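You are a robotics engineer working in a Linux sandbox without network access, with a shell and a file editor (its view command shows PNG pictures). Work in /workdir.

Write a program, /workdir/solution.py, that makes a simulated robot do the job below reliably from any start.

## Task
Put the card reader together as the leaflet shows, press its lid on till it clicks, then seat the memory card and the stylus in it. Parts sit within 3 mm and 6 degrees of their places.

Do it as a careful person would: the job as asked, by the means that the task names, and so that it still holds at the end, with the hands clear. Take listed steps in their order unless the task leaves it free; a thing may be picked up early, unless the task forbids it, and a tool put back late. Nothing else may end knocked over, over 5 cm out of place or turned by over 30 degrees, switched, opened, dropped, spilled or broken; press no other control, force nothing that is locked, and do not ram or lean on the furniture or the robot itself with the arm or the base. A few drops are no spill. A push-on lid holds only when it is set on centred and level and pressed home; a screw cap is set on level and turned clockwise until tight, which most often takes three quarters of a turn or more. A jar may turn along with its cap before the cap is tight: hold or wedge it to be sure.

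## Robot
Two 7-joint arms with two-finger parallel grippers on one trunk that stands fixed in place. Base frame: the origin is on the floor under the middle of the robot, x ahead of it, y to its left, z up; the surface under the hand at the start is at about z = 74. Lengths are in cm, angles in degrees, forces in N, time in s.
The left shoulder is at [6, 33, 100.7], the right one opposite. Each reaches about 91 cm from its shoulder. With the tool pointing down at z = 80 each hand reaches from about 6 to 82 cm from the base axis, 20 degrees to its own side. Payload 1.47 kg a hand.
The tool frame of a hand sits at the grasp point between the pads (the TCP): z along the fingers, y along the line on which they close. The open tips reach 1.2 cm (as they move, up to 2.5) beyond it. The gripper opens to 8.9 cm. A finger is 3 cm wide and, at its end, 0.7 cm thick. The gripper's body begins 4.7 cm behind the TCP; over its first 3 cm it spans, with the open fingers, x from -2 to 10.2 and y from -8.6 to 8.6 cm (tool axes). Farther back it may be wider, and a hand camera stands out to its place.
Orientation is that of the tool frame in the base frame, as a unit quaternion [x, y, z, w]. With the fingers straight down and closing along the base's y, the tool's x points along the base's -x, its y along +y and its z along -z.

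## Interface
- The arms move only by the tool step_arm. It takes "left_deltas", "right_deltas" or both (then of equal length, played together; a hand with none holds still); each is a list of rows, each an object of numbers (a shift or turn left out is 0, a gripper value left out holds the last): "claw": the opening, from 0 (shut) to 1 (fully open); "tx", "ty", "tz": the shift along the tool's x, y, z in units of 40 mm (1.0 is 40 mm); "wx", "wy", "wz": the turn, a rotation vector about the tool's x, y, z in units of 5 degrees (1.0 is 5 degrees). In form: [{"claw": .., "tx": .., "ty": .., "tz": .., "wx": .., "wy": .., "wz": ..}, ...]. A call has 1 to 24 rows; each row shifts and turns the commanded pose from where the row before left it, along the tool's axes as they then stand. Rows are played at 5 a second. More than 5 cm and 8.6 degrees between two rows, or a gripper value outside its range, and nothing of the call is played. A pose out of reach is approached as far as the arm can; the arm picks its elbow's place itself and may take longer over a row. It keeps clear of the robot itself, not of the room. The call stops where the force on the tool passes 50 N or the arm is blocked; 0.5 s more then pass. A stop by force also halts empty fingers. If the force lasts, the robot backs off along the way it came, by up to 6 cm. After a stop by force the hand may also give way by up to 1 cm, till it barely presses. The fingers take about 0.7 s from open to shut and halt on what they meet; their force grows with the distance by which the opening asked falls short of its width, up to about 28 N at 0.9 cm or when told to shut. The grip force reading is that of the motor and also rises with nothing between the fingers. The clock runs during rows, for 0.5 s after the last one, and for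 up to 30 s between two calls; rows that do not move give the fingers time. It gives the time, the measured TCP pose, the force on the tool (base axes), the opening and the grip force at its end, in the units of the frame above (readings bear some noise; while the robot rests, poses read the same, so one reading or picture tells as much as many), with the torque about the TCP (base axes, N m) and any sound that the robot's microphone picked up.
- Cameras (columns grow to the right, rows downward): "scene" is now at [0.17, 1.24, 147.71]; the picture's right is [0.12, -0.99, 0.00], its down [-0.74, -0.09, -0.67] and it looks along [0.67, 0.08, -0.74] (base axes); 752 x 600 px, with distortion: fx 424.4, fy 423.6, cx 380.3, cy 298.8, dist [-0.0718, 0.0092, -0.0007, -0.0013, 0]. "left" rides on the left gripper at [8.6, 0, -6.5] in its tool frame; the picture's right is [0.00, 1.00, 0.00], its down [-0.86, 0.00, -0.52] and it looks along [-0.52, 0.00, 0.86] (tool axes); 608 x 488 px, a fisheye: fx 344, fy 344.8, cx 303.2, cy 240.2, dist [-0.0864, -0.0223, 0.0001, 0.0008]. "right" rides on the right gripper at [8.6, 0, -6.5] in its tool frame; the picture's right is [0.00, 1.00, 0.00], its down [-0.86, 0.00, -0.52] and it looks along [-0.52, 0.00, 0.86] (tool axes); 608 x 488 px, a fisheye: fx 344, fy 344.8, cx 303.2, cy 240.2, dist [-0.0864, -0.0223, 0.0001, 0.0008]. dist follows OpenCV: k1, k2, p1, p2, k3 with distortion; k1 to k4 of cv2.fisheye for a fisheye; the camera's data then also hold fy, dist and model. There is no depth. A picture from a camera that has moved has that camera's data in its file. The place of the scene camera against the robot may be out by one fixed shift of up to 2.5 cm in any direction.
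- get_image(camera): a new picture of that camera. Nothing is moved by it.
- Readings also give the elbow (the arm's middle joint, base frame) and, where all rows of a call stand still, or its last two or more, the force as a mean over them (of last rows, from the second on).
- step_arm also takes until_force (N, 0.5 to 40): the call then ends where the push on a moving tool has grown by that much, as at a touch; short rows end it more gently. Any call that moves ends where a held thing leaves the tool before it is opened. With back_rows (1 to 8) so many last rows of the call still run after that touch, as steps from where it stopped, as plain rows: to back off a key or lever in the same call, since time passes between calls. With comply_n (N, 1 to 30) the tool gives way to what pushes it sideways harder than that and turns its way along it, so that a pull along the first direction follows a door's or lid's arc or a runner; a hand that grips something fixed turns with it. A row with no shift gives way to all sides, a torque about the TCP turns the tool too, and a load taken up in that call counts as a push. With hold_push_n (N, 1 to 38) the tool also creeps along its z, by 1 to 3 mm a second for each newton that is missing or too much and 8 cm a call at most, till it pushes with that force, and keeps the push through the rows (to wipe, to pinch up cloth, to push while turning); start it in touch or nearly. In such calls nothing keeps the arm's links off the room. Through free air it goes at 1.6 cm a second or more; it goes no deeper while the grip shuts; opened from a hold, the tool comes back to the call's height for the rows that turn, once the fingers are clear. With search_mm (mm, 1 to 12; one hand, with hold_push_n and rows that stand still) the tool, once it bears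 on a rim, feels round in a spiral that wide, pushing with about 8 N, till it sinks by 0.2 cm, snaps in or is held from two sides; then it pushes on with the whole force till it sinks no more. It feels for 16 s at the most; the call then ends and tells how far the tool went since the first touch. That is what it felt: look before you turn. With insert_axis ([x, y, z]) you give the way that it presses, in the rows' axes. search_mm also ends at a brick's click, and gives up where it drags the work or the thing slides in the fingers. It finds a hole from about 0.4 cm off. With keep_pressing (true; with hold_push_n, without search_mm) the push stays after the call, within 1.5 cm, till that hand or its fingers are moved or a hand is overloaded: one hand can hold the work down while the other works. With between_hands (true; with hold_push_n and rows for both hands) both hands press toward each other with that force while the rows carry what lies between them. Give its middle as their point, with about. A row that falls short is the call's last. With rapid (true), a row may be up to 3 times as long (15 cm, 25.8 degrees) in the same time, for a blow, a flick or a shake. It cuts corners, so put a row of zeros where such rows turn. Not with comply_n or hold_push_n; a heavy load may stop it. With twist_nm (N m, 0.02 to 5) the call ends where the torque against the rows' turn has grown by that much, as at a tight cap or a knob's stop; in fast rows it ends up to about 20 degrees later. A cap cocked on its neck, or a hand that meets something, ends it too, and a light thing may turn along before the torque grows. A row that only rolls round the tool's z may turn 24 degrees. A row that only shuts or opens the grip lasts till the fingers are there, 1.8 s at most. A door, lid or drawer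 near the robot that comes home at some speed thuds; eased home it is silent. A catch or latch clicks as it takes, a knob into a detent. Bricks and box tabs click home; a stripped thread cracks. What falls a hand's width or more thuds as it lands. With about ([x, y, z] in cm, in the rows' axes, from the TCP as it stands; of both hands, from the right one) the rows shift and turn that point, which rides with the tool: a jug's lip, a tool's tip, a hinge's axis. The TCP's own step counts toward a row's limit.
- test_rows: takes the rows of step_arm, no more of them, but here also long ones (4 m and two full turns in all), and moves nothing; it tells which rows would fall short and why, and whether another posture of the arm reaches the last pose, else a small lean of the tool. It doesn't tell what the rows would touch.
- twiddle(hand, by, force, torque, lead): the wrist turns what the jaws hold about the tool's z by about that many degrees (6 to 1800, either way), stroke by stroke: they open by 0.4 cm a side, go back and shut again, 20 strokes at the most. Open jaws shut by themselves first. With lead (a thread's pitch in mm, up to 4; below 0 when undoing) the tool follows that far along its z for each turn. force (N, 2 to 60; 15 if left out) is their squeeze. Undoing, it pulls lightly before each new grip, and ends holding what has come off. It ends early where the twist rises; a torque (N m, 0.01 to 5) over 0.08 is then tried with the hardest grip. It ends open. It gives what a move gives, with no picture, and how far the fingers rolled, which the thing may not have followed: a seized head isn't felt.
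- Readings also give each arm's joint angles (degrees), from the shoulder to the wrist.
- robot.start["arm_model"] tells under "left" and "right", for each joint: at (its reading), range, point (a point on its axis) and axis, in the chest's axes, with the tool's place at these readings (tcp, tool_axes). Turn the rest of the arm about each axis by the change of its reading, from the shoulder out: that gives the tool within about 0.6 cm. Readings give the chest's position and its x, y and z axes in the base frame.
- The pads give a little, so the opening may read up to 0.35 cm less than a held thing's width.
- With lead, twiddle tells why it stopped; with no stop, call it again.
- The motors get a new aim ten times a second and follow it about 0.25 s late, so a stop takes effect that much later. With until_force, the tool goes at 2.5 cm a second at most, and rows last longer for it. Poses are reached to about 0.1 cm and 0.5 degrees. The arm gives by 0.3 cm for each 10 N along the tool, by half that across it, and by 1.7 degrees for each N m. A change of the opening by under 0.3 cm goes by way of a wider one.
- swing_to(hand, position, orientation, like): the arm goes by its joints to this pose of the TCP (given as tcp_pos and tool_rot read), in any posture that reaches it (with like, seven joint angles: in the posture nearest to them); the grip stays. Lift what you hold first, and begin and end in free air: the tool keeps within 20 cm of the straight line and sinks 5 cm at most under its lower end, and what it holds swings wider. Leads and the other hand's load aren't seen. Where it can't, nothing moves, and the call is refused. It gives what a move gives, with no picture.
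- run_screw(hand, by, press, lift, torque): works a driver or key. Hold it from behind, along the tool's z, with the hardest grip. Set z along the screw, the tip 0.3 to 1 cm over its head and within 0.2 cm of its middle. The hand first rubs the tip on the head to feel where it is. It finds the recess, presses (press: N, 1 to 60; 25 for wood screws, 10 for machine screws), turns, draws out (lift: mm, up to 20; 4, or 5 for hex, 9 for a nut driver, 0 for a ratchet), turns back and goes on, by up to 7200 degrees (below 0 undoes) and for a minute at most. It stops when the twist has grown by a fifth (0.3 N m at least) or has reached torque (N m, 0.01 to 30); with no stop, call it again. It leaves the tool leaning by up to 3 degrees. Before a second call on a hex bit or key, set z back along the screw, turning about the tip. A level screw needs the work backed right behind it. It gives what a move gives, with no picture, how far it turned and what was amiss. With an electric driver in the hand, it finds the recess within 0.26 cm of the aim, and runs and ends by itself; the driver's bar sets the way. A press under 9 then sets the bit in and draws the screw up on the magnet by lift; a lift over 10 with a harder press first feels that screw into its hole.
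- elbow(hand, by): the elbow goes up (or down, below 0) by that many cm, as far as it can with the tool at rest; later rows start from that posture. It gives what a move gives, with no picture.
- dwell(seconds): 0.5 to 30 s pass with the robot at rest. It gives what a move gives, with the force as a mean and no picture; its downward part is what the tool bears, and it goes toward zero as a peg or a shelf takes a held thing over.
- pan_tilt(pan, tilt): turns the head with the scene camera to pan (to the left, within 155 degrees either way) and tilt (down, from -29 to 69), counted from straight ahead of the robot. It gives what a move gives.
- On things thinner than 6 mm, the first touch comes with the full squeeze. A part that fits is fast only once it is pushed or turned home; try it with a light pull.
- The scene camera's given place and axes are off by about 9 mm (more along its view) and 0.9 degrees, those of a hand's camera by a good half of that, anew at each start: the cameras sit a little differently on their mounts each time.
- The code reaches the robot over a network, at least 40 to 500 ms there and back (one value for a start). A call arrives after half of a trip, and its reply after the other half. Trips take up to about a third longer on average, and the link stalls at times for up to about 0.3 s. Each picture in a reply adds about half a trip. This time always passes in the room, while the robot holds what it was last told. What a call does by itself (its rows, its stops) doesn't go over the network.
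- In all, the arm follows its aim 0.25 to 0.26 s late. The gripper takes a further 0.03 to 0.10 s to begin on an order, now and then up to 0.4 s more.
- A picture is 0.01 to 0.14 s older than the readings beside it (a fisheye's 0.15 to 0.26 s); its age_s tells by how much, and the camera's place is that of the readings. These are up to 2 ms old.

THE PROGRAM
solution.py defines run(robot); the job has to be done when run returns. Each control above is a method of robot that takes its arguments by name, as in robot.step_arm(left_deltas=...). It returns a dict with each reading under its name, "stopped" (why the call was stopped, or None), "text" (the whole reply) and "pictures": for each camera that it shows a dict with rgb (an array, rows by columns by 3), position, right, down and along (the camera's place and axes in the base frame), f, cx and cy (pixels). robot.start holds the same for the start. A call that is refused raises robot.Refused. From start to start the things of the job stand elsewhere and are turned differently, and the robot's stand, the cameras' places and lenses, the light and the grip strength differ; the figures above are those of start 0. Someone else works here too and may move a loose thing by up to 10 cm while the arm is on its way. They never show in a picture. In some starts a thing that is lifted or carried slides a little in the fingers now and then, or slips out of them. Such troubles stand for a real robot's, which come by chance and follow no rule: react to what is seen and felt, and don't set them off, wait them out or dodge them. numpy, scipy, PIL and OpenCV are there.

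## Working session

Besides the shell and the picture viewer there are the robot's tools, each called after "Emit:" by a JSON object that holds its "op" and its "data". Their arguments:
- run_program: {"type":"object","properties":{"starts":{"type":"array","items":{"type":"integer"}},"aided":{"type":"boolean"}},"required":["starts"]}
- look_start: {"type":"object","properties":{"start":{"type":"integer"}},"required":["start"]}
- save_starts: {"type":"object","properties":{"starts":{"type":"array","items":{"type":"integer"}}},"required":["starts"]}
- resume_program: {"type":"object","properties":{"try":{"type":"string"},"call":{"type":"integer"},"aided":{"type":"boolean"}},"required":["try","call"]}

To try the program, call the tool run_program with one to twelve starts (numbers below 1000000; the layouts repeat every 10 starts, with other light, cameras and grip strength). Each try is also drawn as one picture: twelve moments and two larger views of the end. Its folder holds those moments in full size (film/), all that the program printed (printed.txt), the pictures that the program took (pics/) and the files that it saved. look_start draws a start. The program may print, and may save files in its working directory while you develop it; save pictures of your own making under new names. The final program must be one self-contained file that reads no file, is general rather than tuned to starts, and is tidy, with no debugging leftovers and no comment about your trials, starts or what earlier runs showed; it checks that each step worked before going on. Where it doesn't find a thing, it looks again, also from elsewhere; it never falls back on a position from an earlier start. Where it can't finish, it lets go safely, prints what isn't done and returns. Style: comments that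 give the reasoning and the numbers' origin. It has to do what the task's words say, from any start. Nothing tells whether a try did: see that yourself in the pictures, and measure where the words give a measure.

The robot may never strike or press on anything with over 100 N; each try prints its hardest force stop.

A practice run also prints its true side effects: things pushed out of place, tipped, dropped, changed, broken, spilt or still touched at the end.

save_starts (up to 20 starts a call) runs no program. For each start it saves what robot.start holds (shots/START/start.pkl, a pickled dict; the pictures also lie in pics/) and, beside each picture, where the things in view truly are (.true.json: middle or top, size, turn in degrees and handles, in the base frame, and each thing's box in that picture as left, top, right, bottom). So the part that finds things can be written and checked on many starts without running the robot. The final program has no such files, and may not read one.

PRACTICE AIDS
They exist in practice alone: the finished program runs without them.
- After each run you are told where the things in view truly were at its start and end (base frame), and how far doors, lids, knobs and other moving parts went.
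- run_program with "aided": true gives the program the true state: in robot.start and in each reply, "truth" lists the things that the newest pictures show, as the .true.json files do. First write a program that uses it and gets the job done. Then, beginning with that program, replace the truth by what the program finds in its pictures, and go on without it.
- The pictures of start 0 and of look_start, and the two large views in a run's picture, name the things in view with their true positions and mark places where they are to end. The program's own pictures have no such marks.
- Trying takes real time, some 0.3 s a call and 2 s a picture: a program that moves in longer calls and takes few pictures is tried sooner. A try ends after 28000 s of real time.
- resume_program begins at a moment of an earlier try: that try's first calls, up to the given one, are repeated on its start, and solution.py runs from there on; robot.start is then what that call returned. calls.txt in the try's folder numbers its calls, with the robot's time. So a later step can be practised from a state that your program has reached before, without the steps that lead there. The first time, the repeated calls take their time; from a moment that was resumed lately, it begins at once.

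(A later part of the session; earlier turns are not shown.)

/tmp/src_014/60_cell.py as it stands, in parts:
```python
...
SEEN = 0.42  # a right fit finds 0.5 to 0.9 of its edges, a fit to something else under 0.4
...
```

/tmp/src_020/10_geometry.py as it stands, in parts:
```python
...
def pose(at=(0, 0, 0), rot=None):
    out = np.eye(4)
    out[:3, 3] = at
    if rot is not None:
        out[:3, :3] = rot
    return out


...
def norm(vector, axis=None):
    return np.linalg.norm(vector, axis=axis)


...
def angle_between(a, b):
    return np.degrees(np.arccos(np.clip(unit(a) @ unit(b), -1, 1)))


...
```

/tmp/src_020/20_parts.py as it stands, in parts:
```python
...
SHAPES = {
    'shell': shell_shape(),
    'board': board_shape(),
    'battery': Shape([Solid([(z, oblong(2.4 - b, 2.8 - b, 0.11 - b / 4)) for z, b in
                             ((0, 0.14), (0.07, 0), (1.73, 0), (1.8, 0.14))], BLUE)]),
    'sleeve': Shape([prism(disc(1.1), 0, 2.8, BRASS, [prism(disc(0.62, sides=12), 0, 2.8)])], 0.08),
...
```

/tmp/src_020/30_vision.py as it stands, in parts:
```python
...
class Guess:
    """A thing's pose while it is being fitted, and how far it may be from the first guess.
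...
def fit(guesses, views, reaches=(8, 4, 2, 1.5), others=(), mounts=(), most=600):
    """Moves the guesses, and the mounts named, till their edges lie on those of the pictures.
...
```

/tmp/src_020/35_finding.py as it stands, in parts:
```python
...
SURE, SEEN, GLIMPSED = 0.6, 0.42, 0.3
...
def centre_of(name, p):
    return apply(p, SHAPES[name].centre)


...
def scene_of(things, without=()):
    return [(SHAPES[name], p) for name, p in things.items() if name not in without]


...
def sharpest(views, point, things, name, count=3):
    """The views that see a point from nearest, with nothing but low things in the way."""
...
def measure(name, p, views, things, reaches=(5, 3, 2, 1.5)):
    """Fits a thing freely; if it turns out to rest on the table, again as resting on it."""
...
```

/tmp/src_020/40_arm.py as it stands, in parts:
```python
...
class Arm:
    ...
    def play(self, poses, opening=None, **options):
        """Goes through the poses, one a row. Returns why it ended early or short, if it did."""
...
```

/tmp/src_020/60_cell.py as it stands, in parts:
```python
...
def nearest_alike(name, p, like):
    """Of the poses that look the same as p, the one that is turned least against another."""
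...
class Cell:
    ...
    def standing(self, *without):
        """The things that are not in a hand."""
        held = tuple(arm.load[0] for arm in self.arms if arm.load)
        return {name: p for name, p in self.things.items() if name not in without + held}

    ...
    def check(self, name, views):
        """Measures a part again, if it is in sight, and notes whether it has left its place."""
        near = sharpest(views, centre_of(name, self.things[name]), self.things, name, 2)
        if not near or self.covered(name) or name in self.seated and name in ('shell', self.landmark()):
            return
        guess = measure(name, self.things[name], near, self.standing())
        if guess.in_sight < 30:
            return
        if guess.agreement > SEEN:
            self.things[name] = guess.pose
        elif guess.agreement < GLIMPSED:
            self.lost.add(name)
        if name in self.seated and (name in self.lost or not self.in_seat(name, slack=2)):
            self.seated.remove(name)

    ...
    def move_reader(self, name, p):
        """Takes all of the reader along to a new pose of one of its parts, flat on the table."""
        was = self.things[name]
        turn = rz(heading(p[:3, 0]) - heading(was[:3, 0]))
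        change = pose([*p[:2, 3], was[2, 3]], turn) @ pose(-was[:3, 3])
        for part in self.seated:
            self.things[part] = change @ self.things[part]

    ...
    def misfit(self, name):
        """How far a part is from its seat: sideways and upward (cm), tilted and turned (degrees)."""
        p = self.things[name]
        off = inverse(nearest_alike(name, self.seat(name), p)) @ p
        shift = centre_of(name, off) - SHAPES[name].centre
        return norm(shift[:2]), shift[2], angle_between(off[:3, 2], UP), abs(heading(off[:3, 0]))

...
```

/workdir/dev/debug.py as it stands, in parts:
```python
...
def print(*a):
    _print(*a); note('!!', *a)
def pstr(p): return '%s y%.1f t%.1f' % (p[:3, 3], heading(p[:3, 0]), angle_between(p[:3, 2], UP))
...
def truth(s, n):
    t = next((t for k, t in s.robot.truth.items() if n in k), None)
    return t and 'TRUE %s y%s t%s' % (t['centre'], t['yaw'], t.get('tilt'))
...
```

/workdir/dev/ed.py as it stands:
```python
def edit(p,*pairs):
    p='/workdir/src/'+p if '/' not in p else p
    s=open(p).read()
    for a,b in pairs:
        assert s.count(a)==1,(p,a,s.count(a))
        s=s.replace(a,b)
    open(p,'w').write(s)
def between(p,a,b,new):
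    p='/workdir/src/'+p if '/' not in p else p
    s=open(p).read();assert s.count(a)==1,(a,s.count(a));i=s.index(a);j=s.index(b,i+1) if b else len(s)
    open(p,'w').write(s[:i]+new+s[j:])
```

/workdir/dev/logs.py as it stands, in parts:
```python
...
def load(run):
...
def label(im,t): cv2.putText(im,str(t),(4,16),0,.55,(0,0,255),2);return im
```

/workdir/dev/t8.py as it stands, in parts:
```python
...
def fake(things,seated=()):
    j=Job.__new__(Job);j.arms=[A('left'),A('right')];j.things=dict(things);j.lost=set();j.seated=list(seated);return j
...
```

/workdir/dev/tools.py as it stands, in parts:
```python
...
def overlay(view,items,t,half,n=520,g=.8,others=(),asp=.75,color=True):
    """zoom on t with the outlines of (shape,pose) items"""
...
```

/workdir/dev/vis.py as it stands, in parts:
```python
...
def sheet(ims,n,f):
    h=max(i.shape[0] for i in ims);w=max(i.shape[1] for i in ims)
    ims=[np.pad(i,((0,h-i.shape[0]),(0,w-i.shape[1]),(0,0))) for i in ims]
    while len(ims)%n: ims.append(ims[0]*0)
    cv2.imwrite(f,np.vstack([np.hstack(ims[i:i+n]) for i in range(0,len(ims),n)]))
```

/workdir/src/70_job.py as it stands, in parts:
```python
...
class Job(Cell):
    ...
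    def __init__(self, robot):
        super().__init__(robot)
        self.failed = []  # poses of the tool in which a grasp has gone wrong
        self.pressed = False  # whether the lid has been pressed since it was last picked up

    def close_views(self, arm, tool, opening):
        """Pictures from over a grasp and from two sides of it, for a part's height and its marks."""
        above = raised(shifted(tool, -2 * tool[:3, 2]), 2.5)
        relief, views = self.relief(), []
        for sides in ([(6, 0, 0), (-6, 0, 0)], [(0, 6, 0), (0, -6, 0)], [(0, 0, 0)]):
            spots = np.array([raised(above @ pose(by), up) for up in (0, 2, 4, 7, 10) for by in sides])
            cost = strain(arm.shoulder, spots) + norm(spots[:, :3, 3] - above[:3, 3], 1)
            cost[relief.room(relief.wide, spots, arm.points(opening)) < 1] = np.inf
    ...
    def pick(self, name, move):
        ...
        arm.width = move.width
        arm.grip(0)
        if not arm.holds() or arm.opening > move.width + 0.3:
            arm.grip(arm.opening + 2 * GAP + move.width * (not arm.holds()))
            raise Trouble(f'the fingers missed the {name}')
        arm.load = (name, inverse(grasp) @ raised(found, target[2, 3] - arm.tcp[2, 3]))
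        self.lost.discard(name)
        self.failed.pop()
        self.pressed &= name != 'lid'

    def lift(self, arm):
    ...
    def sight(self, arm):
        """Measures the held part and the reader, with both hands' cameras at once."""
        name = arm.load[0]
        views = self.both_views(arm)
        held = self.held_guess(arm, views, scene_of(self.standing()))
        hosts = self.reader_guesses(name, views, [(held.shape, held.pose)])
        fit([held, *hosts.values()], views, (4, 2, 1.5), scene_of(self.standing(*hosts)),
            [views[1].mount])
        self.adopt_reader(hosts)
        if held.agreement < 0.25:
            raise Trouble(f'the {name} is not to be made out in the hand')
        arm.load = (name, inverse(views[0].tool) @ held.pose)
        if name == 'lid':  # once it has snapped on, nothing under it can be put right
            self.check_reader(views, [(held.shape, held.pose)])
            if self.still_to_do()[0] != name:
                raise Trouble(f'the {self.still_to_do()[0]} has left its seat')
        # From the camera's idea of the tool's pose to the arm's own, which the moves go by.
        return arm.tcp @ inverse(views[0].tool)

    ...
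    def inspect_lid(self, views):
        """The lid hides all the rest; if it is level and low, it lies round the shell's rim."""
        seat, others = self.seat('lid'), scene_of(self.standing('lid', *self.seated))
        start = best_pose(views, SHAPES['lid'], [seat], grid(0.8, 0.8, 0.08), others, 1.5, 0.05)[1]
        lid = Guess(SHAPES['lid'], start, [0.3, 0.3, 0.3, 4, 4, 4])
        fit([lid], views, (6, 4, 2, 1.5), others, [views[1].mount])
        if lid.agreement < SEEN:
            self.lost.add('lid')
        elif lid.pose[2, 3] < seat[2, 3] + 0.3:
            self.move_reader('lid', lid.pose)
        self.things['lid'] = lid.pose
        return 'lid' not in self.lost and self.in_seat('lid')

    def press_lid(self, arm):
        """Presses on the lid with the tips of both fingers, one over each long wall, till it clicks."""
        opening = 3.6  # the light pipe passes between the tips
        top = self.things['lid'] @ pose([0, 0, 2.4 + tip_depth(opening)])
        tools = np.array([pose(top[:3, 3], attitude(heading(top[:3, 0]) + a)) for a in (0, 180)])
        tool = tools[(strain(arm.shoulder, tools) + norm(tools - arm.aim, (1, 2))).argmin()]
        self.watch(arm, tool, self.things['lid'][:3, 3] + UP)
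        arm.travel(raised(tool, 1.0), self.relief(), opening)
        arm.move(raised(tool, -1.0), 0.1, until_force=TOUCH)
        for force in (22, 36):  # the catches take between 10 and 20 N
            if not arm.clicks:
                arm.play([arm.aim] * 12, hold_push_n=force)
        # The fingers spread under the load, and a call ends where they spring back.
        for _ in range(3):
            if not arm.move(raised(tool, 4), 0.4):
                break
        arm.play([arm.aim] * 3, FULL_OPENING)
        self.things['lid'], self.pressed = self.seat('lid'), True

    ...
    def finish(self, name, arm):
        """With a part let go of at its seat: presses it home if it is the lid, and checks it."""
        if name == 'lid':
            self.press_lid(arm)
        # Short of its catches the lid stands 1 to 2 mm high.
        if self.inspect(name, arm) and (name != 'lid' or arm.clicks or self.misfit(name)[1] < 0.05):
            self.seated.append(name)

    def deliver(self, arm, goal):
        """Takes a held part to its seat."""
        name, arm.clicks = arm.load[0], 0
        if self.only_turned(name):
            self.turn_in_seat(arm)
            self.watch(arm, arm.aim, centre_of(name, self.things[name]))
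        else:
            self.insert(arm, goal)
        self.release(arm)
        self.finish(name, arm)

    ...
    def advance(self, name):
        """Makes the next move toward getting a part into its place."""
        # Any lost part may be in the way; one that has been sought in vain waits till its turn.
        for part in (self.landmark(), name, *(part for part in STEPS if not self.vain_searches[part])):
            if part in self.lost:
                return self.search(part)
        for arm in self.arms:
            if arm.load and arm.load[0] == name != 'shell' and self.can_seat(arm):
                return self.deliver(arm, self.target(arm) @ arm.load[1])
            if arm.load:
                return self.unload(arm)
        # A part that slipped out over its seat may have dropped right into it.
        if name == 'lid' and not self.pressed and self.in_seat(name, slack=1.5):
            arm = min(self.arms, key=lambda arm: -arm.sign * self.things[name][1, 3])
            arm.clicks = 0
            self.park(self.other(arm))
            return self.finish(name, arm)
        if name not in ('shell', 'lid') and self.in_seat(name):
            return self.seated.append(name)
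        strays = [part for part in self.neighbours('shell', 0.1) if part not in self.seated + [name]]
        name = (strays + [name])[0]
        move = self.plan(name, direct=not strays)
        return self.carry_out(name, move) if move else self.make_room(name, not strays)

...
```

View /workdir/runs/020_start32/film.png

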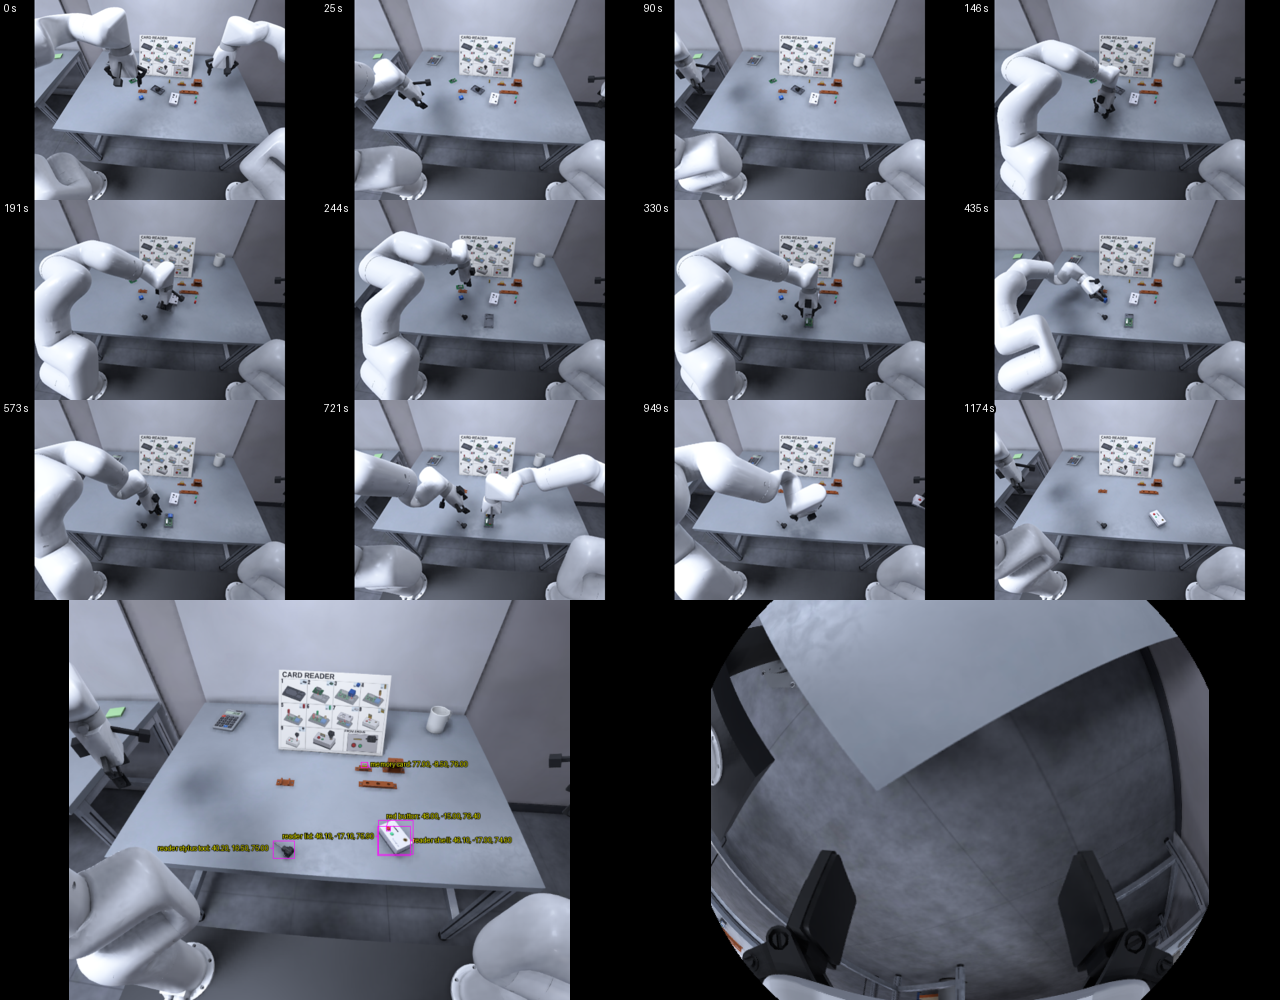

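```bash
cd /workdir; grep -v '^\[2[0-9]\]    ' runs/020_start38/notes.txt | cut -c1-200 | awk '/advance stylus/{f=1} f' | head -80; grep -v '^\[2[0-9]\]    ' runs/020_start38/notes.txt | cut -c1-200 | awk '/advance pipe/{f=1} /advance lid/{f=0} f' | head -30
```

```text
[404] == advance stylus lost set() t 926
[404] plan stylus  ('left', 'w2.75', 'cost 10.0', 'final', 'tilt 65->15', 'goal [47.46 -0.58 74.27] y-1.1 t0.0') cpu 11
[416] picked stylus [ 67.3  -17.86  74.25] y-165.6 t77.3 w 2.78 vs plan mm[-0. -0. -0.] deg[ 0.  0. -0.]
[417]  beside [ 5.48 -0.11 -2.74] cpu 0.3
[420]  watcher [ 10.06 -13.03  10.76] tool y [ 1.   -0.02 -0.  ] twist 99 -57
[422]   fit sight stylus 0.25/376 lid 0.84/663
[422]  sight held mm[ 1.3  6.8 -2.4] deg[ 7.  -0.3 -0.2] reader mm[-0.2 -0.1 -0. ] deg[ 0.   0.  -0.3] home [47.24  1.62 82.83]
[424]    stop {'until_force': 3.0} [47.27  1.56 85.63] F [0.2, -0.1, -0.5] w 2.78 stopped in row 11 (left hand): touch
[425]    stop {'until_force': 3.0} [47.23  1.71 85.64] F [-0.9, -0.2, 0.2] w 2.78 stopped in row 10 (left hand): touch
[426]    stop {'until_force': 3.0} [47.25  1.64 85.65] F [-0.6, 0.1, 0.5] w 2.78 stopped in row 8 (left hand): touch
[427]    stop {'until_force': 3.0} [47.1   1.66 85.62] F [0.1, -0.5, 0.0] w 2.78 stopped in row 8 (left hand): touch
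[428]    stop {'until_force': 3.0} [47.16  1.53 85.65] F [0.6, 0.1, 0.7] w 2.78 stopped in row 9 (left hand): touch
[429]    stop {'until_force': 3.0} [47.4   1.63 85.63] F [-0.5, -0.6, 1.2] w 2.78 stopped in row 10 (left hand): touch
[430]    stop {'until_force': 3.0} [47.14  1.6  85.66] F [-0.7, 0.6, 0.8] w 2.78 stopped in row 10 (left hand): touch
[431]    stop {'until_force': 3.0} [47.31  1.75 85.63] F [-0.6, -0.7, 0.8] w 2.78 stopped in row 9 (left hand): touch
[435]   fit sight stylus 0.31/373 lid 0.86/651
[435]  sight held mm[ 0.8 -0.   0. ] deg[ 0.1 -0.5 -0.2] reader mm[ 0.9 -0.7 -0. ] deg[ 0.   0.  -0.1] home [47.31  1.57 82.84]
[437]    stop {'until_force': 3.0} [47.28  1.55 85.64] F [0.2, 0.6, 1.0] w 2.78 stopped in row 10 (left hand): touch
[438]    stop {'until_force': 3.0} [47.48  1.69 85.64] F [-0.5, 0.1, 0.7] w 2.78 stopped in row 9 (left hand): touch
[439]    stop {'until_force': 3.0} [47.3   1.55 85.63] F [-0.3, 0.3, 0.1] w 2.78 stopped in row 8 (left hand): touch
[440]    stop {'until_force': 3.0} [47.36  1.75 85.66] F [-0.7, -0.9, 1.4] w 2.78 stopped in row 9 (left hand): touch
[441]    stop {'until_force': 3.0} [47.44  1.46 85.63] F [-0.4, -0.3, 0.9] w 2.78 stopped in row 10 (left hand): touch
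[442]    stop {'until_force': 3.0} [47.18  1.79 85.63] F [0.6, 0.0, 1.2] w 2.78 stopped in row 11 (left hand): touch
[443]    stop {'until_force': 3.0} [47.22  1.52 85.64] F [0.5, -0.4, -0.2] w 2.78 stopped in row 9 (left hand): touch
[444]    stop {'until_force': 3.0} [47.4   1.66 85.65] F [-0.1, -0.1, 0.5] w 2.78 stopped in row 10 (left hand): touch
[446] unload
[450]   fit set_down stylus 0.26/161
[451]    stop {'until_force': 3.0} [ 41.84 -18.96  77.23] F [0.2, 0.1, 0.2] w 2.78 stopped in row 13 (left hand): touch
[455] set down; goal [ 50.45 -19.    75.  ] y-90.0 t90.0 lost set()
[455] !! stylus: the stylus does not go in
[459] == advance stylus lost {'lid'} t 1064
[459] search lid
[463]     swing_to left [-26.0, -2.9, -2.7, 119.1, -0.3, 63.8, -86.6]
[467]   found [44.54 -2.07 74.58] y-1.6 t0.2 [44.53 -2.07 75.78] TRUE [44.5, -2.1, 75.8] y-2.0 t0 cpu 6
[467] == advance stylus lost set() t 1077
[467] plan stylus  ('left', 'w2.75', 'cost 7.2', 'final', 'tilt 41->45', 'goal [47.48 -0.66 74.28] y-1.6 t0.0') cpu 6
[477] picked stylus [ 50.41 -19.8   75.01] y-96.6 t90.0 w 2.80 vs plan mm[-0.   0.2  0. ] deg[-0. -0.  0.]
[478]  beside [ 3.36 -1.17 -5.08] cpu 0.3
[481]     elbow left [-22.5, 14.8, 42.6, 134.6, 62.2, 37.6, 54.3]
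[481]    TEXT ['left hand out of reach, approached as far as the arm can: row 1']
[482]  watcher [ 10.56 -13.03  10.77] tool y [ 1.   -0.03 -0.  ] twist 54 -55
[484]   fit sight stylus 0.62/350 lid 0.80/768
[484]  sight held mm[ 1.  -0.1 -0.5] deg[ 0.2 -0.8 -0.3] reader mm[ 1.3 -0.9 -0. ] deg[ 0.   0.  -0.1] home [47.54  1.27 82.64]
[486]    stop {'until_force': 3.0} [47.55  1.14 85.37] F [0.3, 0.0, 0.9] w 2.8 stopped in row 12 (left hand): touch
[488]    stop {'until_force': 3.0} [47.44  1.31 82.55] F [-0.1, 0.5, 0.0] w 2.8 stopped in row 13 (left hand): touch
[488]  inserted at [47.44  1.31 82.55]
[493]   fit inspect stylus 0.86/364 lid 0.79/804
[493] inspect stylus True [0.1  0.02 0.46 0.77] lost set() seated ['shell', 'board', 'battery', 'sleeve', 'button', 'pipe', 'lid']
[493] == advance card lost set() t 1154
[493] plan card  ('left', 'w0.21', 'cost 4.2', 'final', 'tilt 5->0', 'goal [43.08 -0.84 74.95] y-1.6 t0.0') cpu 1
[505] picked card [42.97 -0.45 74.99] y-1.2 t5.0 w 0.20 vs plan mm[0.  0.  0.1] deg[0. 0. 0.]
[506]  beside [-2.86  5.08 -0.55] cpu 0.3
[508]  watcher [  5.62 -14.79  11.62] tool y [ 0.03  1.   -0.  ] twist -122 -58
[510]   fit sight card 0.92/93 lid 0.84/1012
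[510]  sight held mm[-0.9  0.1  0.4] deg[ 0.1 -0.  -0.1] reader mm[-2.   3.5  0. ] deg[-0.  -0.   0.3] home [42.95 -0.54 79.74]
[513]    stop {'until_force': 3.0} [42.89 -0.48 79.8 ] F [0.7, 0.1, -0.1] w 0.2 stopped in row 6 (left hand): touch
[513]  inserted at [42.89 -0.48 79.8 ]
[518]   fit inspect card 0.90/276 lid 0.79/869
[518] inspect card True [ 0.04 -0.02  2.28  0.19] lost set() seated ['shell', 'board', 'battery', 'sleeve', 'button', 'pipe', 'lid', 'stylus']
[520]     swing_to left [-31.9, -2.7, 3.1, 118.9, 0.0, 64.0, -86.8]
[521] !! The card reader is put together.
[183] == advance pipe lost set() t 421
[183] plan pipe  ('right', 'w2.40', 'cost 24.4', '', 'tilt 0->0', 'goal [ 45.4  -20.04  74.49] y-30.0 t90.0') cpu 7
[192]    stop {'until_force': 4.0} [ 74.04 -12.33  77.75] F [-0.1, -0.5, 1.1] w 3.05 stopped in row 9 (right hand): touch
[192] !! pipe: the fingers met something on their way to the pipe
[196] == advance pipe lost {'pipe'} t 451
[196] search pipe
[202]   found [ 73.56 -11.36  74.5 ] y-31.0 t90.0 [ 73.78 -12.54  74.5 ] TRUE [73.8, -12.6, 74.5] y-170.0 t90 cpu 2
[202] == advance pipe lost set() t 451
[202] plan pipe  ('right', 'w0.98', 'cost 26.0', '', 'tilt 0->0', 'goal [ 47.2  -19.    74.49] y180.0 t90.0') cpu 5
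[212] picked pipe [ 74.01 -13.69  74.5 ] y-77.1 t90.0 w 0.95 vs plan mm[0.2 0.  0. ] deg[0. 0. 0.]
[215]   fit set_down pipe 0.58/65
[216]    stop {'until_force': 3.0} [ 46.9  -19.03  76.63] F [0.3, 0.4, -0.5] w 0.95 stopped in row 12 (right hand): touch
[220] set down; goal [ 47.2  -19.    74.49] y180.0 t90.0 lost set()
[220] == advance pipe lost set() t 451
[220] plan pipe  ('left', 'w0.98', 'cost 16.8', '', 'tilt 60->30', 'goal [ 46. -19.  74.] y15.0 t0.0') cpu 4
[222]     swing_to right [-27.7, -3.1, -1.0, 119.6, -0.1, 63.2, -86.5]
[232] picked pipe [ 47.42 -19.15  74.49] y-179.0 t90.0 w 0.97 vs plan mm[-0.3  0.   0. ] deg[-0. -0.  0.]
[236]   fit set_down pipe 0.64/129
[237]    stop {'until_force': 3.0} [ 43.87 -19.73  77.45] F [-0.7, 0.3, -0.3] w 0.97 stopped in row 12 (left hand): touch
[241] set down; goal [ 46. -19.  74.] y15.0 t0.0 lost set()
[241] == advance pipe lost set() t 545
[241] plan pipe  ('left', 'w0.98', 'cost 5.7', 'final', 'tilt 0->0', 'goal [43.56 -2.99 74.86] y-0.6 t0.0') cpu 2
[250] picked pipe [ 45.95 -19.27  74.  ] y105.6 t0.0 w 0.97 vs plan mm[-0.   0.   0.4] deg[0. 0. 0.]
[251]  beside [-9.    0.09 -0.64] cpu 0.2
[253]     elbow left [24.6, 35.9, 15.1, 97.4, -12.0, 48.0, -135.5]
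[253]    TEXT ['left hand out of reach, approached as far as the arm can: row 1']
[255]  watcher [ -8.16 -13.72  11.1 ] tool y [0.01 1.   0.  ] twist -136 -74
[257]   fit sight pipe 0.75/187 board 0.65/580
[257]  sight held mm[-1.1 -0.1  0. ] deg[0. 0. 0.] reader mm[-0.1  0.3  0. ] deg[-0.  -0.   0.1] home [44.07 -2.97 79.05]
[259]    stop {'until_force': 3.0} [44.15 -2.97 79.55] F [0.0, -0.5, -0.8] w 0.97 stopped in row 12 (left hand): touch
```

```bash
cd /workdir; export OMP_NUM_THREADS=1; cat > dev/t43.py <<'E'
from logs import *
V,C=load('020_start38')
for n in sorted(V):
    if n>395:
        v=V[n];print(n,v.side,'card' in v.seated,'card' in v.lost,pstr(v.things['card']),'lid',pstr(v.things['lid']),v.truth.get('card',{}).get('centre'),v.truth.get('card',{}).get('tilt'))
ims=[]
for n in sorted(V):
    if 184<n<212:
        v=V[n];ims.append(label(overlay(v,scene_of(v.things),[73.8,-12.6,74.5],8,n=400),n))
sheet(ims[:12],4,'/tmp/a.png')
E
python dev/t43.py
```

```text
396 right False False [42.915 12.577 74.11 ] yaw 140.01 tilt 90.00 lid [44.317 -2.019 74.533] yaw -0.92 tilt 0.27 [43.7, 4.3, 77.0] 0
403 left False False [42.732 -0.759 75.28 ] yaw -1.15 tilt 0.24 lid [44.538 -2.066 74.574] yaw -1.17 tilt 0.35 [42.7, -0.7, 76.6] 0
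404 right False False [42.732 -0.759 75.28 ] yaw -1.15 tilt 0.24 lid [44.538 -2.066 74.574] yaw -1.17 tilt 0.35 [42.7, -0.7, 76.6] 0
408 left True False [42.879 -0.726 74.976] yaw -1.74 tilt 0.35 lid [44.528 -2.026 74.574] yaw -1.07 tilt 0.21 [42.7, -0.7, 76.6] 0
410 left True False [42.879 -0.726 74.976] yaw -1.74 tilt 0.35 lid [44.528 -2.026 74.574] yaw -1.07 tilt 0.21 [42.7, -0.7, 76.6] 0
412 left True False [42.879 -0.726 74.976] yaw -1.74 tilt 0.35 lid [44.528 -2.026 74.574] yaw -1.07 tilt 0.21 [42.7, -0.7, 76.6] 0
421 left True False [42.879 -0.726 74.976] yaw -1.74 tilt 0.35 lid [44.528 -2.026 74.574] yaw -1.07 tilt 0.21 [42.7, -0.7, 76.6] 0
422 right True False [42.879 -0.726 74.976] yaw -1.74 tilt 0.35 lid [44.528 -2.026 74.574] yaw -1.07 tilt 0.21 [42.7, -0.7, 76.6] 0
434 left True False [42.865 -0.722 74.976] yaw -2.05 tilt 0.35 lid [44.508 -2.031 74.568] yaw -1.38 tilt 0.19 [42.8, -0.7, 76.6] 0
435 right True False [42.865 -0.722 74.976] yaw -2.05 tilt 0.35 lid [44.508 -2.031 74.568] yaw -1.38 tilt 0.19 [42.8, -0.7, 76.6] 0
450 left True False [42.951 -0.797 74.976] yaw -2.12 tilt 0.35 lid [44.592 -2.108 74.58 ] yaw -1.45 tilt 0.19 [42.9, -0.8, 76.6] 0
455 left True False [42.951 -0.797 74.976] yaw -2.12 tilt 0.35 lid [44.592 -2.108 74.58 ] yaw -1.45 tilt 0.19 [42.9, -0.8, 76.6] 0
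461 left True False [42.951 -0.797 74.976] yaw -2.12 tilt 0.35 lid [44.592 -2.108 74.58 ] yaw -1.45 tilt 0.19 [42.9, -0.8, 76.6] 0
465 right True False [42.951 -0.797 74.976] yaw -2.12 tilt 0.35 lid [44.592 -2.108 74.58 ] yaw -1.45 tilt 0.19 [42.9, -0.8, 76.6] 0
467 right True False [42.951 -0.797 74.976] yaw -2.12 tilt 0.35 lid [44.592 -2.108 74.58 ] yaw -1.45 tilt 0.19 [42.9, -0.8, 76.6] 0
470 left True False [43.185 -0.533 75.23 ] yaw -1.57 tilt 5.30 lid [44.537 -2.072 74.58 ] yaw -1.63 tilt 0.19 [42.9, -0.8, 76.6] 0
472 left True False [43.185 -0.533 75.23 ] yaw -1.57 tilt 5.30 lid [44.537 -2.072 74.58 ] yaw -1.63 tilt 0.19 [42.9, -0.8, 76.6] 0
474 left True False [43.185 -0.533 75.23 ] yaw -1.57 tilt 5.30 lid [44.537 -2.072 74.58 ] yaw -1.63 tilt 0.19 [42.9, -0.8, 76.6] 0
483 left True False [43.185 -0.533 75.23 ] yaw -1.57 tilt 5.30 lid [44.537 -2.072 74.58 ] yaw -1.63 tilt 0.19 [42.9, -0.8, 76.6] 0
484 right True False [43.185 -0.533 75.23 ] yaw -1.57 tilt 5.30 lid [44.537 -2.072 74.58 ] yaw -1.63 tilt 0.19 [42.9, -0.8, 76.6] 0
492 left True False [43.311 -0.624 75.23 ] yaw -1.72 tilt 5.30 lid [44.66  -2.167 74.573] yaw -1.77 tilt 0.25 [42.9, -0.8, 76.6] 0
493 right True False [43.311 -0.624 75.23 ] yaw -1.72 tilt 5.30 lid [44.66  -2.167 74.573] yaw -1.77 tilt 0.25 [42.9, -0.8, 76.6] 0
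497 left False False [43.288 -0.108 75.184] yaw 5.97 tilt 5.45 lid [44.652 -2.089 74.555] yaw -1.58 tilt 0.29 [42.9, -0.8, 76.6] 0
499 left False False [43.288 -0.108 75.184] yaw 5.97 tilt 5.45 lid [44.652 -2.089 74.555] yaw -1.58 tilt 0.29 [42.9, -0.8, 76.6] 0
501 left False False [43.288 -0.108 75.184] yaw 5.97 tilt 5.45 lid [44.652 -2.089 74.555] yaw -1.58 tilt 0.29 [42.9, -0.8, 76.6] 0
509 left False False [42.972 -0.447 74.986] yaw -1.19 tilt 4.99 lid [44.652 -2.089 74.555] yaw -1.58 tilt 0.29 [45.9, 4.1, 77.2] 0
510 right False False [42.972 -0.447 74.986] yaw -1.19 tilt 4.99 lid [44.652 -2.089 74.555] yaw -1.58 tilt 0.29 [45.9, 4.1, 77.2] 0
517 left False False [42.802 -0.488 75.017] yaw -1.28 tilt 0.13 lid [44.466 -1.731 74.558] yaw -1.30 tilt 0.06 [42.8, -0.5, 76.6] 2
518 right False False [42.802 -0.488 75.017] yaw -1.28 tilt 0.13 lid [44.466 -1.731 74.558] yaw -1.30 tilt 0.06 [42.8, -0.5, 76.6] 2
```

View /tmp/a.png

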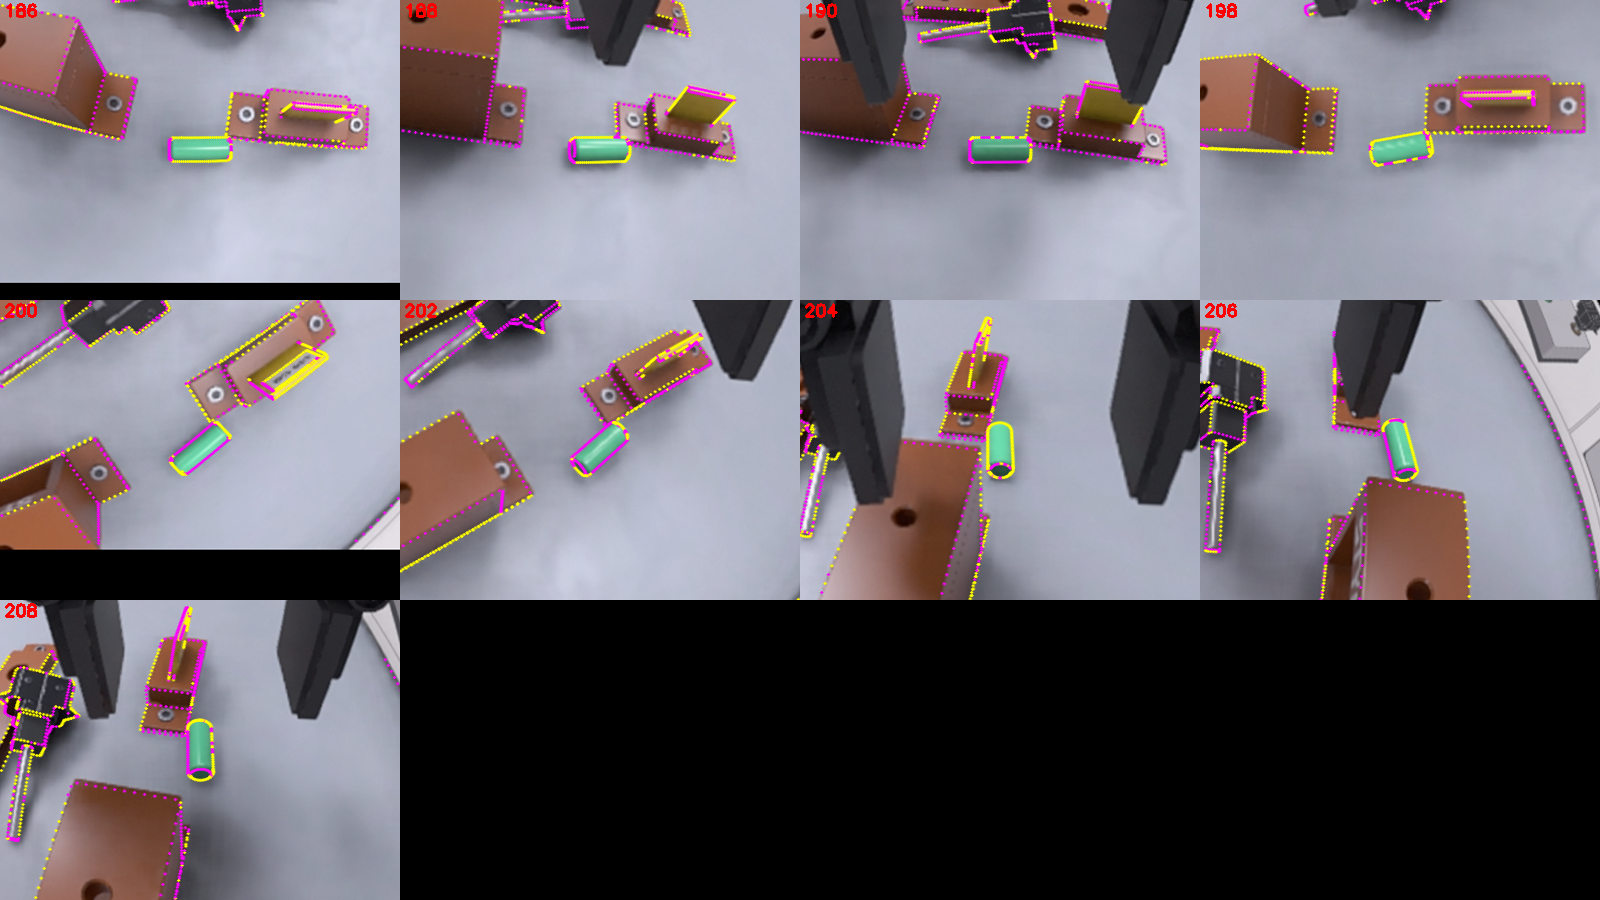

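```bash
cd /workdir; export OMP_NUM_THREADS=1; cat > dev/t44.py <<'E'
from logs import *
import glob
# for every seated part in inspect-like view pairs: tight fit vs free fit
for d in sorted(glob.glob('/workdir/runs/020_*')):
    run=d.split('/')[-1];V,C=load(run);keys=sorted(V)
    for a,b in zip(keys,keys[1:]):
        if b==a+1 and V[a].load is None and V[b].load is None:
            views=[V[a],V[b]];views[1].hand=views[1].hand+views[0].hand
            nxt=[k for k in keys if k>b]
            th=dict(views[0].things);out=[]
            for n in views[0].seated:
                if n in('shell','lid','board') or ('lid' in views[0].seated or a>0 and 'lid' in th and th['lid'][2,3]>74.4) and n not in('card','stylus'): continue
                near=sharpest(views,centre_of(n,th[n]),th,n,2)
                if not near: continue
                g=measure(n,th[n],near,th)
                if g.in_sight<30: continue
                t=Guess(SHAPES[n],th[n],[.15,.15,.15,1,1,1]);fit([t],near,(4,2,1.5),scene_of(th,[n]))
                out.append('%s tight %.2f free %.2f d%.2f/%.2f t%.0f'%(n,t.agreement,g.agreement,norm(t.centre-centre_of(n,th[n])),norm(g.centre-centre_of(n,th[n])),angle_between(g.pose[:3,2],th[n][:3,2])))
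            if out: print(run,a,' | '.join(out))
E
python dev/t44.py
```

```text
020_start17 145 battery tight 0.88 free 0.86 d0.08/0.06 t1
020_start17 171 battery tight 0.91 free 0.92 d0.07/0.09 t0 | sleeve tight 0.62 free 0.62 d0.07/0.08 t1
020_start17 194 battery tight 0.74 free 0.67 d0.05/0.04 t3 | sleeve tight 0.59 free 0.73 d0.09/0.14 t5 | button tight 0.72 free 0.76 d0.08/0.08 t2
020_start17 340 card tight 0.72 free 0.74 d0.12/0.12 t1
020_start30 250 battery tight 0.72 free 0.72 d0.11/0.12 t1
020_start30 289 battery tight 0.69 free 0.71 d0.10/0.13 t2 | sleeve tight 0.63 free 0.61 d0.10/0.18 t3
020_start30 314 battery tight 0.75 free 0.80 d0.05/0.03 t1 | sleeve tight 0.66 free 0.64 d0.11/0.13 t1 | button tight 0.85 free 0.89 d0.07/0.07 t1
020_start30 440 card tight 0.75 free 0.77 d0.09/0.10 t1
020_start32 201 battery tight 0.75 free 0.75 d0.09/0.09 t1
020_start32 227 battery tight 0.85 free 0.85 d0.07/0.07 t0 | sleeve tight 0.61 free 0.69 d0.17/0.19 t4
020_start32 251 battery tight 0.52 free 0.53 d0.08/0.25 t3 | sleeve tight 0.60 free 0.64 d0.20/0.21 t1 | button tight 0.67 free 0.71 d0.08/0.09 t1
020_start35 219 battery tight 0.65 free 0.75 d0.10/0.14 t1
020_start35 246 battery tight 0.87 free 0.85 d0.08/0.11 t1 | sleeve tight 0.71 free 0.78 d0.20/0.26 t5
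020_start35 273 battery tight 0.69 free 0.83 d0.05/0.03 t2 | sleeve tight 0.83 free 0.81 d0.09/0.11 t1 | button tight 0.69 free 0.75 d0.15/0.13 t1
020_start35 432 card tight 0.87 free 0.86 d0.08/0.12 t2
020_start36 155 battery tight 0.72 free 0.84 d0.12/0.16 t2 | sleeve tight 0.87 free 0.86 d0.06/0.08 t2
020_start36 276 card tight 0.69 free 0.71 d0.06/0.06 t1
020_start38 158 battery tight 0.67 free 0.72 d0.16/0.16 t1
020_start38 182 battery tight 0.92 free 0.94 d0.06/0.06 t1 | sleeve tight 0.78 free 0.81 d0.08/0.06 t2
020_start38 264 battery tight 0.94 free 0.96 d0.07/0.08 t1 | sleeve tight 0.77 free 0.81 d0.13/0.15 t2 | button tight 0.73 free 0.72 d0.03/0.03 t0
020_start38 492 card tight 0.37 free 0.40 d0.19/0.21 t0
020_start38 517 stylus tight 0.76 free 0.80 d0.18/0.18 t1
```

```bash
cd /workdir/dev && python - <<'E'
from ed import *
edit('60_cell.py',("""        if guess.in_sight < 30:
            return
""","""        if name in self.seated:  # so little of it shows that a free fit may wander
            seat = nearest_alike(name, self.seat(name), self.things[name])
            in_seat = Guess(SHAPES[name], seat, [0.15, 0.15, 0.15, 1.5, 1.5, 1.5])
            fit([in_seat], near, (4, 2, 1.5), scene_of(self.standing(name)))
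            guess = in_seat if in_seat.agreement > guess.agreement - 0.12 else guess
        if guess.in_sight < 30:
            return
"""))
edit('70_job.py',
("""        self.pressed &= name != 'lid'
""","""        if name == 'lid':
            self.pressed, self.clicks_before = False, self.clicks()
"""),
("""        self.pressed = False  # whether the lid has been pressed since it was last picked up
""","""        self.pressed = False  # whether the lid has been pressed since it was last picked up
        self.clicks_before = 0  # how many had been heard by then

    def clicks(self):
        return sum(arm.clicks for arm in self.arms)

    def clicked(self):
        return self.clicks() > self.clicks_before
"""),
('''        """The lid hides all the rest; if it is level and low, it lies round the shell's rim."""
        seat, others''','''        seat, others'''),
("""        if lid.agreement < SEEN:
            self.lost.add('lid')
        elif lid.pose[2, 3] < seat[2, 3] + 0.3:
            self.move_reader('lid', lid.pose)
        self.things['lid'] = lid.pose
        return 'lid' not in self.lost and self.in_seat('lid')
""","""        self.things['lid'] = lid.pose
        if lid.agreement < SEEN:
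            self.lost.add('lid')
        return 'lid' not in self.lost and self.lid_is_on()

    def lid_is_on(self):
        \"\"\"Level and at its height, the lid lies round the shell's rim, and tells where the reader is.\"\"\"
        lid, (_, high, tilt, _) = self.things['lid'], self.misfit('lid')
        if abs(high) > 0.3 or tilt > 3:
            return False
        self.things['lid'] = self.seat('lid')
        self.move_reader('lid', lid)
        self.things['lid'] = lid
        return True
"""),
("""            if not arm.clicks:
                arm.play([arm.aim] * 12, hold_push_n=force)
""","""            arm.play([arm.aim] * 12, hold_push_n=force)
            if self.clicked():
                break
"""),
("(name != 'lid' or arm.clicks or self.misfit(name)[1] < 0.05)","(name != 'lid' or self.clicked() or self.misfit(name)[1] < 0.05)"),
("        name, arm.clicks = arm.load[0], 0\n","        name = arm.load[0]\n"),
("""        if name == 'lid' and not self.pressed and self.in_seat(name, slack=1.5):
            arm = min(self.arms, key=lambda arm: -arm.sign * self.things[name][1, 3])
            arm.clicks = 0
""","""        if name == 'lid' and (self.clicked() or not self.pressed) and self.lid_is_on():
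            arm = min(self.arms, key=lambda arm: -arm.sign * self.things[name][1, 3])
"""))
E
cd /workdir; export OMP_NUM_THREADS=1; cat > dev/t45.py <<'E'
from logs import *
from t8 import fake
V,C=load('020_start38')
views=[V[n] for n in (461,465,467)]
j=fake(V[467].things,V[467].seated);j.things['lid']=V[470].things['lid']
print(pstr(j.things['card']));j.check('card',views);print(pstr(j.things['card']),j.seated,j.lost)
views=[V[492],V[493]];j.things['stylus']=V[497].things['stylus'];j.check('card',views);print(pstr(j.things['card']),j.seated,j.lost)
E
python dev/t45.py
```

```text
[42.951 -0.797 74.976] yaw -2.12 tilt 0.35
[43.184 -0.531 75.231] yaw -1.56 tilt 5.33 ['shell', 'board', 'battery', 'sleeve', 'button', 'pipe', 'lid', 'card'] set()
[43.033 -0.873 74.94 ] yaw -1.41 tilt 0.11 ['shell', 'board', 'battery', 'sleeve', 'button', 'pipe', 'lid', 'card'] set()
```

```bash
cd /workdir; export OMP_NUM_THREADS=1; cat >> dev/t45.py <<'E'
views=[V[n] for n in (461,465,467)];th=dict(V[467].things);th['lid']=V[470].things['lid'];j.things=th
near=sharpest(views,centre_of('card',th['card']),th,'card',2);print([v.n for v in near])
g=measure('card',th['card'],near,th);t=Guess(SHAPES['card'],j.seat('card'),[.15]*3+[1.5]*3);fit([t],near,(4,2,1.5),scene_of(th,['card']));print(g.agreement,t.agreement,g.in_sight,t.in_sight)
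ims=[label(overlay(v,[(SHAPES['card'],p),(SHAPES['lid'],th['lid'])],centre_of('card',p),4,n=500),v.n) for p in (g.pose,t.pose) for v in views]
sheet(ims,3,'/tmp/a.png')
E
python dev/t45.py
```

```text
[42.951 -0.797 74.976] yaw -2.12 tilt 0.35
[43.184 -0.531 75.231] yaw -1.56 tilt 5.33 ['shell', 'board', 'battery', 'sleeve', 'button', 'pipe', 'lid', 'card'] set()
[43.033 -0.873 74.94 ] yaw -1.41 tilt 0.11 ['shell', 'board', 'battery', 'sleeve', 'button', 'pipe', 'lid', 'card'] set()
[465, 461]
0.8116292695108513 0.6813622314528908 231.0 230.0
```

View /tmp/a.png

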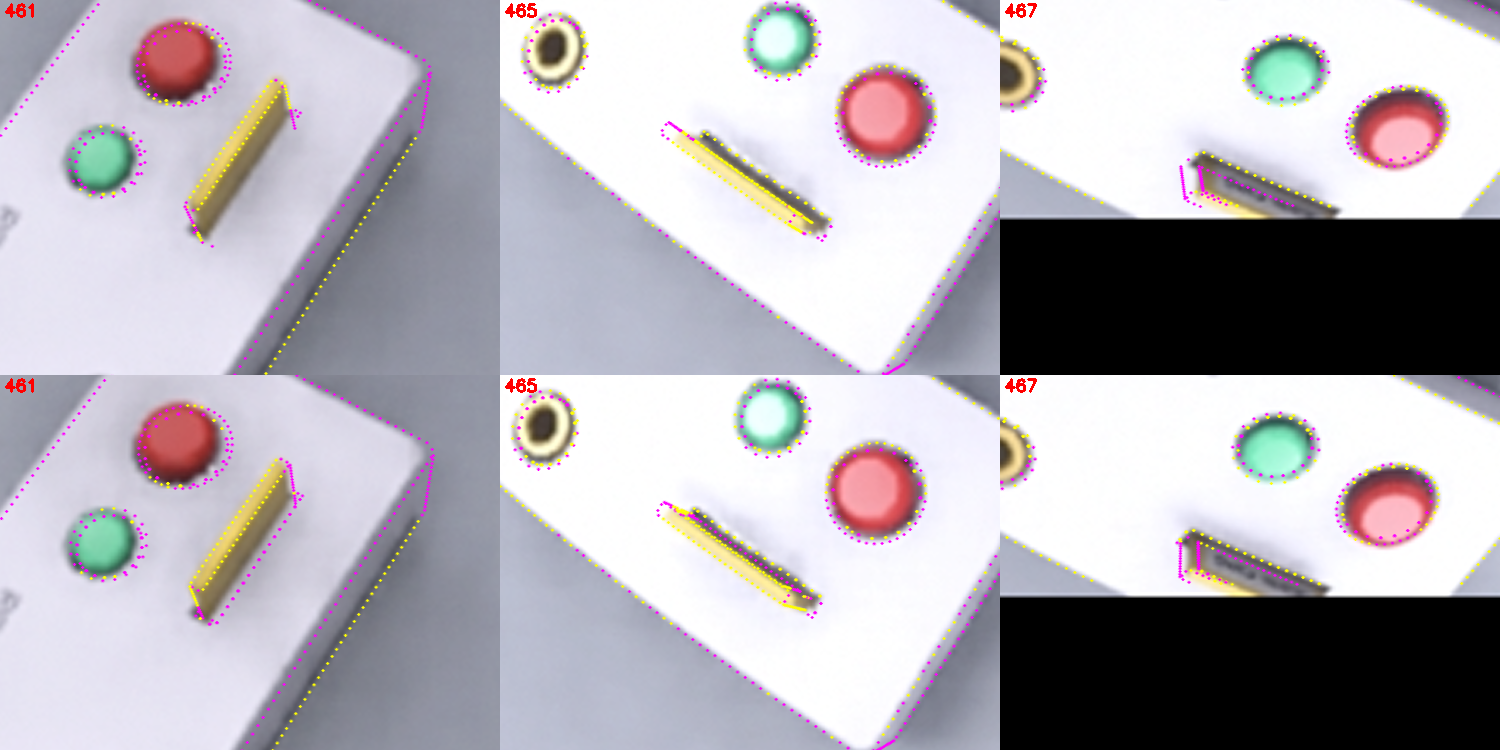

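```bash
cd /workdir/dev && python - <<'E'
from ed import *
edit('60_cell.py',("in_seat.agreement > guess.agreement - 0.12 else","in_seat.agreement > min(SURE, guess.agreement - 0.12) else"))
E
cd /workdir; export OMP_NUM_THREADS=1; cat > dev/t46.py <<'E'
from logs import *
V,C=load('020_start38');ims=[]
for n in (408,410,412):
    v=V[n];p=V[421].things['stylus'];ims.append(label(overlay(v,[(SHAPES['stylus'],p)],centre_of('stylus',p),6,n=500),n))
    print(v.truth.get('stylus'))
for n,m in((421,434),(434,450)):
    ld=V[m].load[1];p=V[n].tool@ld
    for k in(n,n+1): 
        V[n+1].hand=V[n+1].hand[:2]+V[n].hand
        ims.append(label(overlay(V[k],[(SHAPES['stylus'],p)],centre_of('stylus',p),6,n=500),k))
    print(V[n+1].truth.get('stylus'),centre_of('stylus',p),pstr(p))
    p=V[n].tool@V[n].load[1];print('  before',centre_of('stylus',p),pstr(p))
p=V[421].tool@V[421].load[1]
ims+=[label(overlay(V[k],[(SHAPES['stylus'],p)],centre_of('stylus',p),6,n=500),k) for k in(421,422)]
sheet(ims,3,'/tmp/a.png')
E
python dev/t46.py
```

```text
{'name': 'reader stylus tool', 'centre': [66.8, -14.5, 75.0], 'size': [3.9, 2.1, 6.9], 'yaw': -166.0, 'tilt': 77, 'foot_top_z': [72.4, 77.6]}
{'name': 'reader stylus tool', 'centre': [66.8, -14.5, 75.0], 'size': [3.9, 2.1, 6.9], 'yaw': -166.0, 'tilt': 77, 'foot_top_z': [72.4, 77.6]}
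{'name': 'reader stylus tool', 'centre': [66.8, -14.5, 75.0], 'size': [3.9, 2.1, 6.9], 'yaw': -166.0, 'tilt': 77, 'foot_top_z': [72.4, 77.6]}
{'name': 'reader stylus tool', 'centre': [47.9, 5.7, 78.8], 'size': [3.9, 2.1, 6.9], 'yaw': -1.0, 'tilt': 9, 'foot_top_z': [75.1, 82.6]} [47.743  5.615 78.765] [47.763  6.012 75.338] yaw -1.32 tilt 6.61
  before [47.626  5.357 79.034] [47.622  5.335 75.584] yaw -1.16 tilt 0.37
{'name': 'reader stylus tool', 'centre': [47.8, 5.7, 78.7], 'size': [3.9, 2.1, 6.9], 'yaw': 0.0, 'tilt': 9, 'foot_top_z': [75.0, 82.5]} [47.688  5.659 78.684] [47.743  6.059 75.258] yaw -1.26 tilt 6.73
  before [47.642  5.667 78.684] [47.665  6.061 75.257] yaw -1.00 tilt 6.57
```

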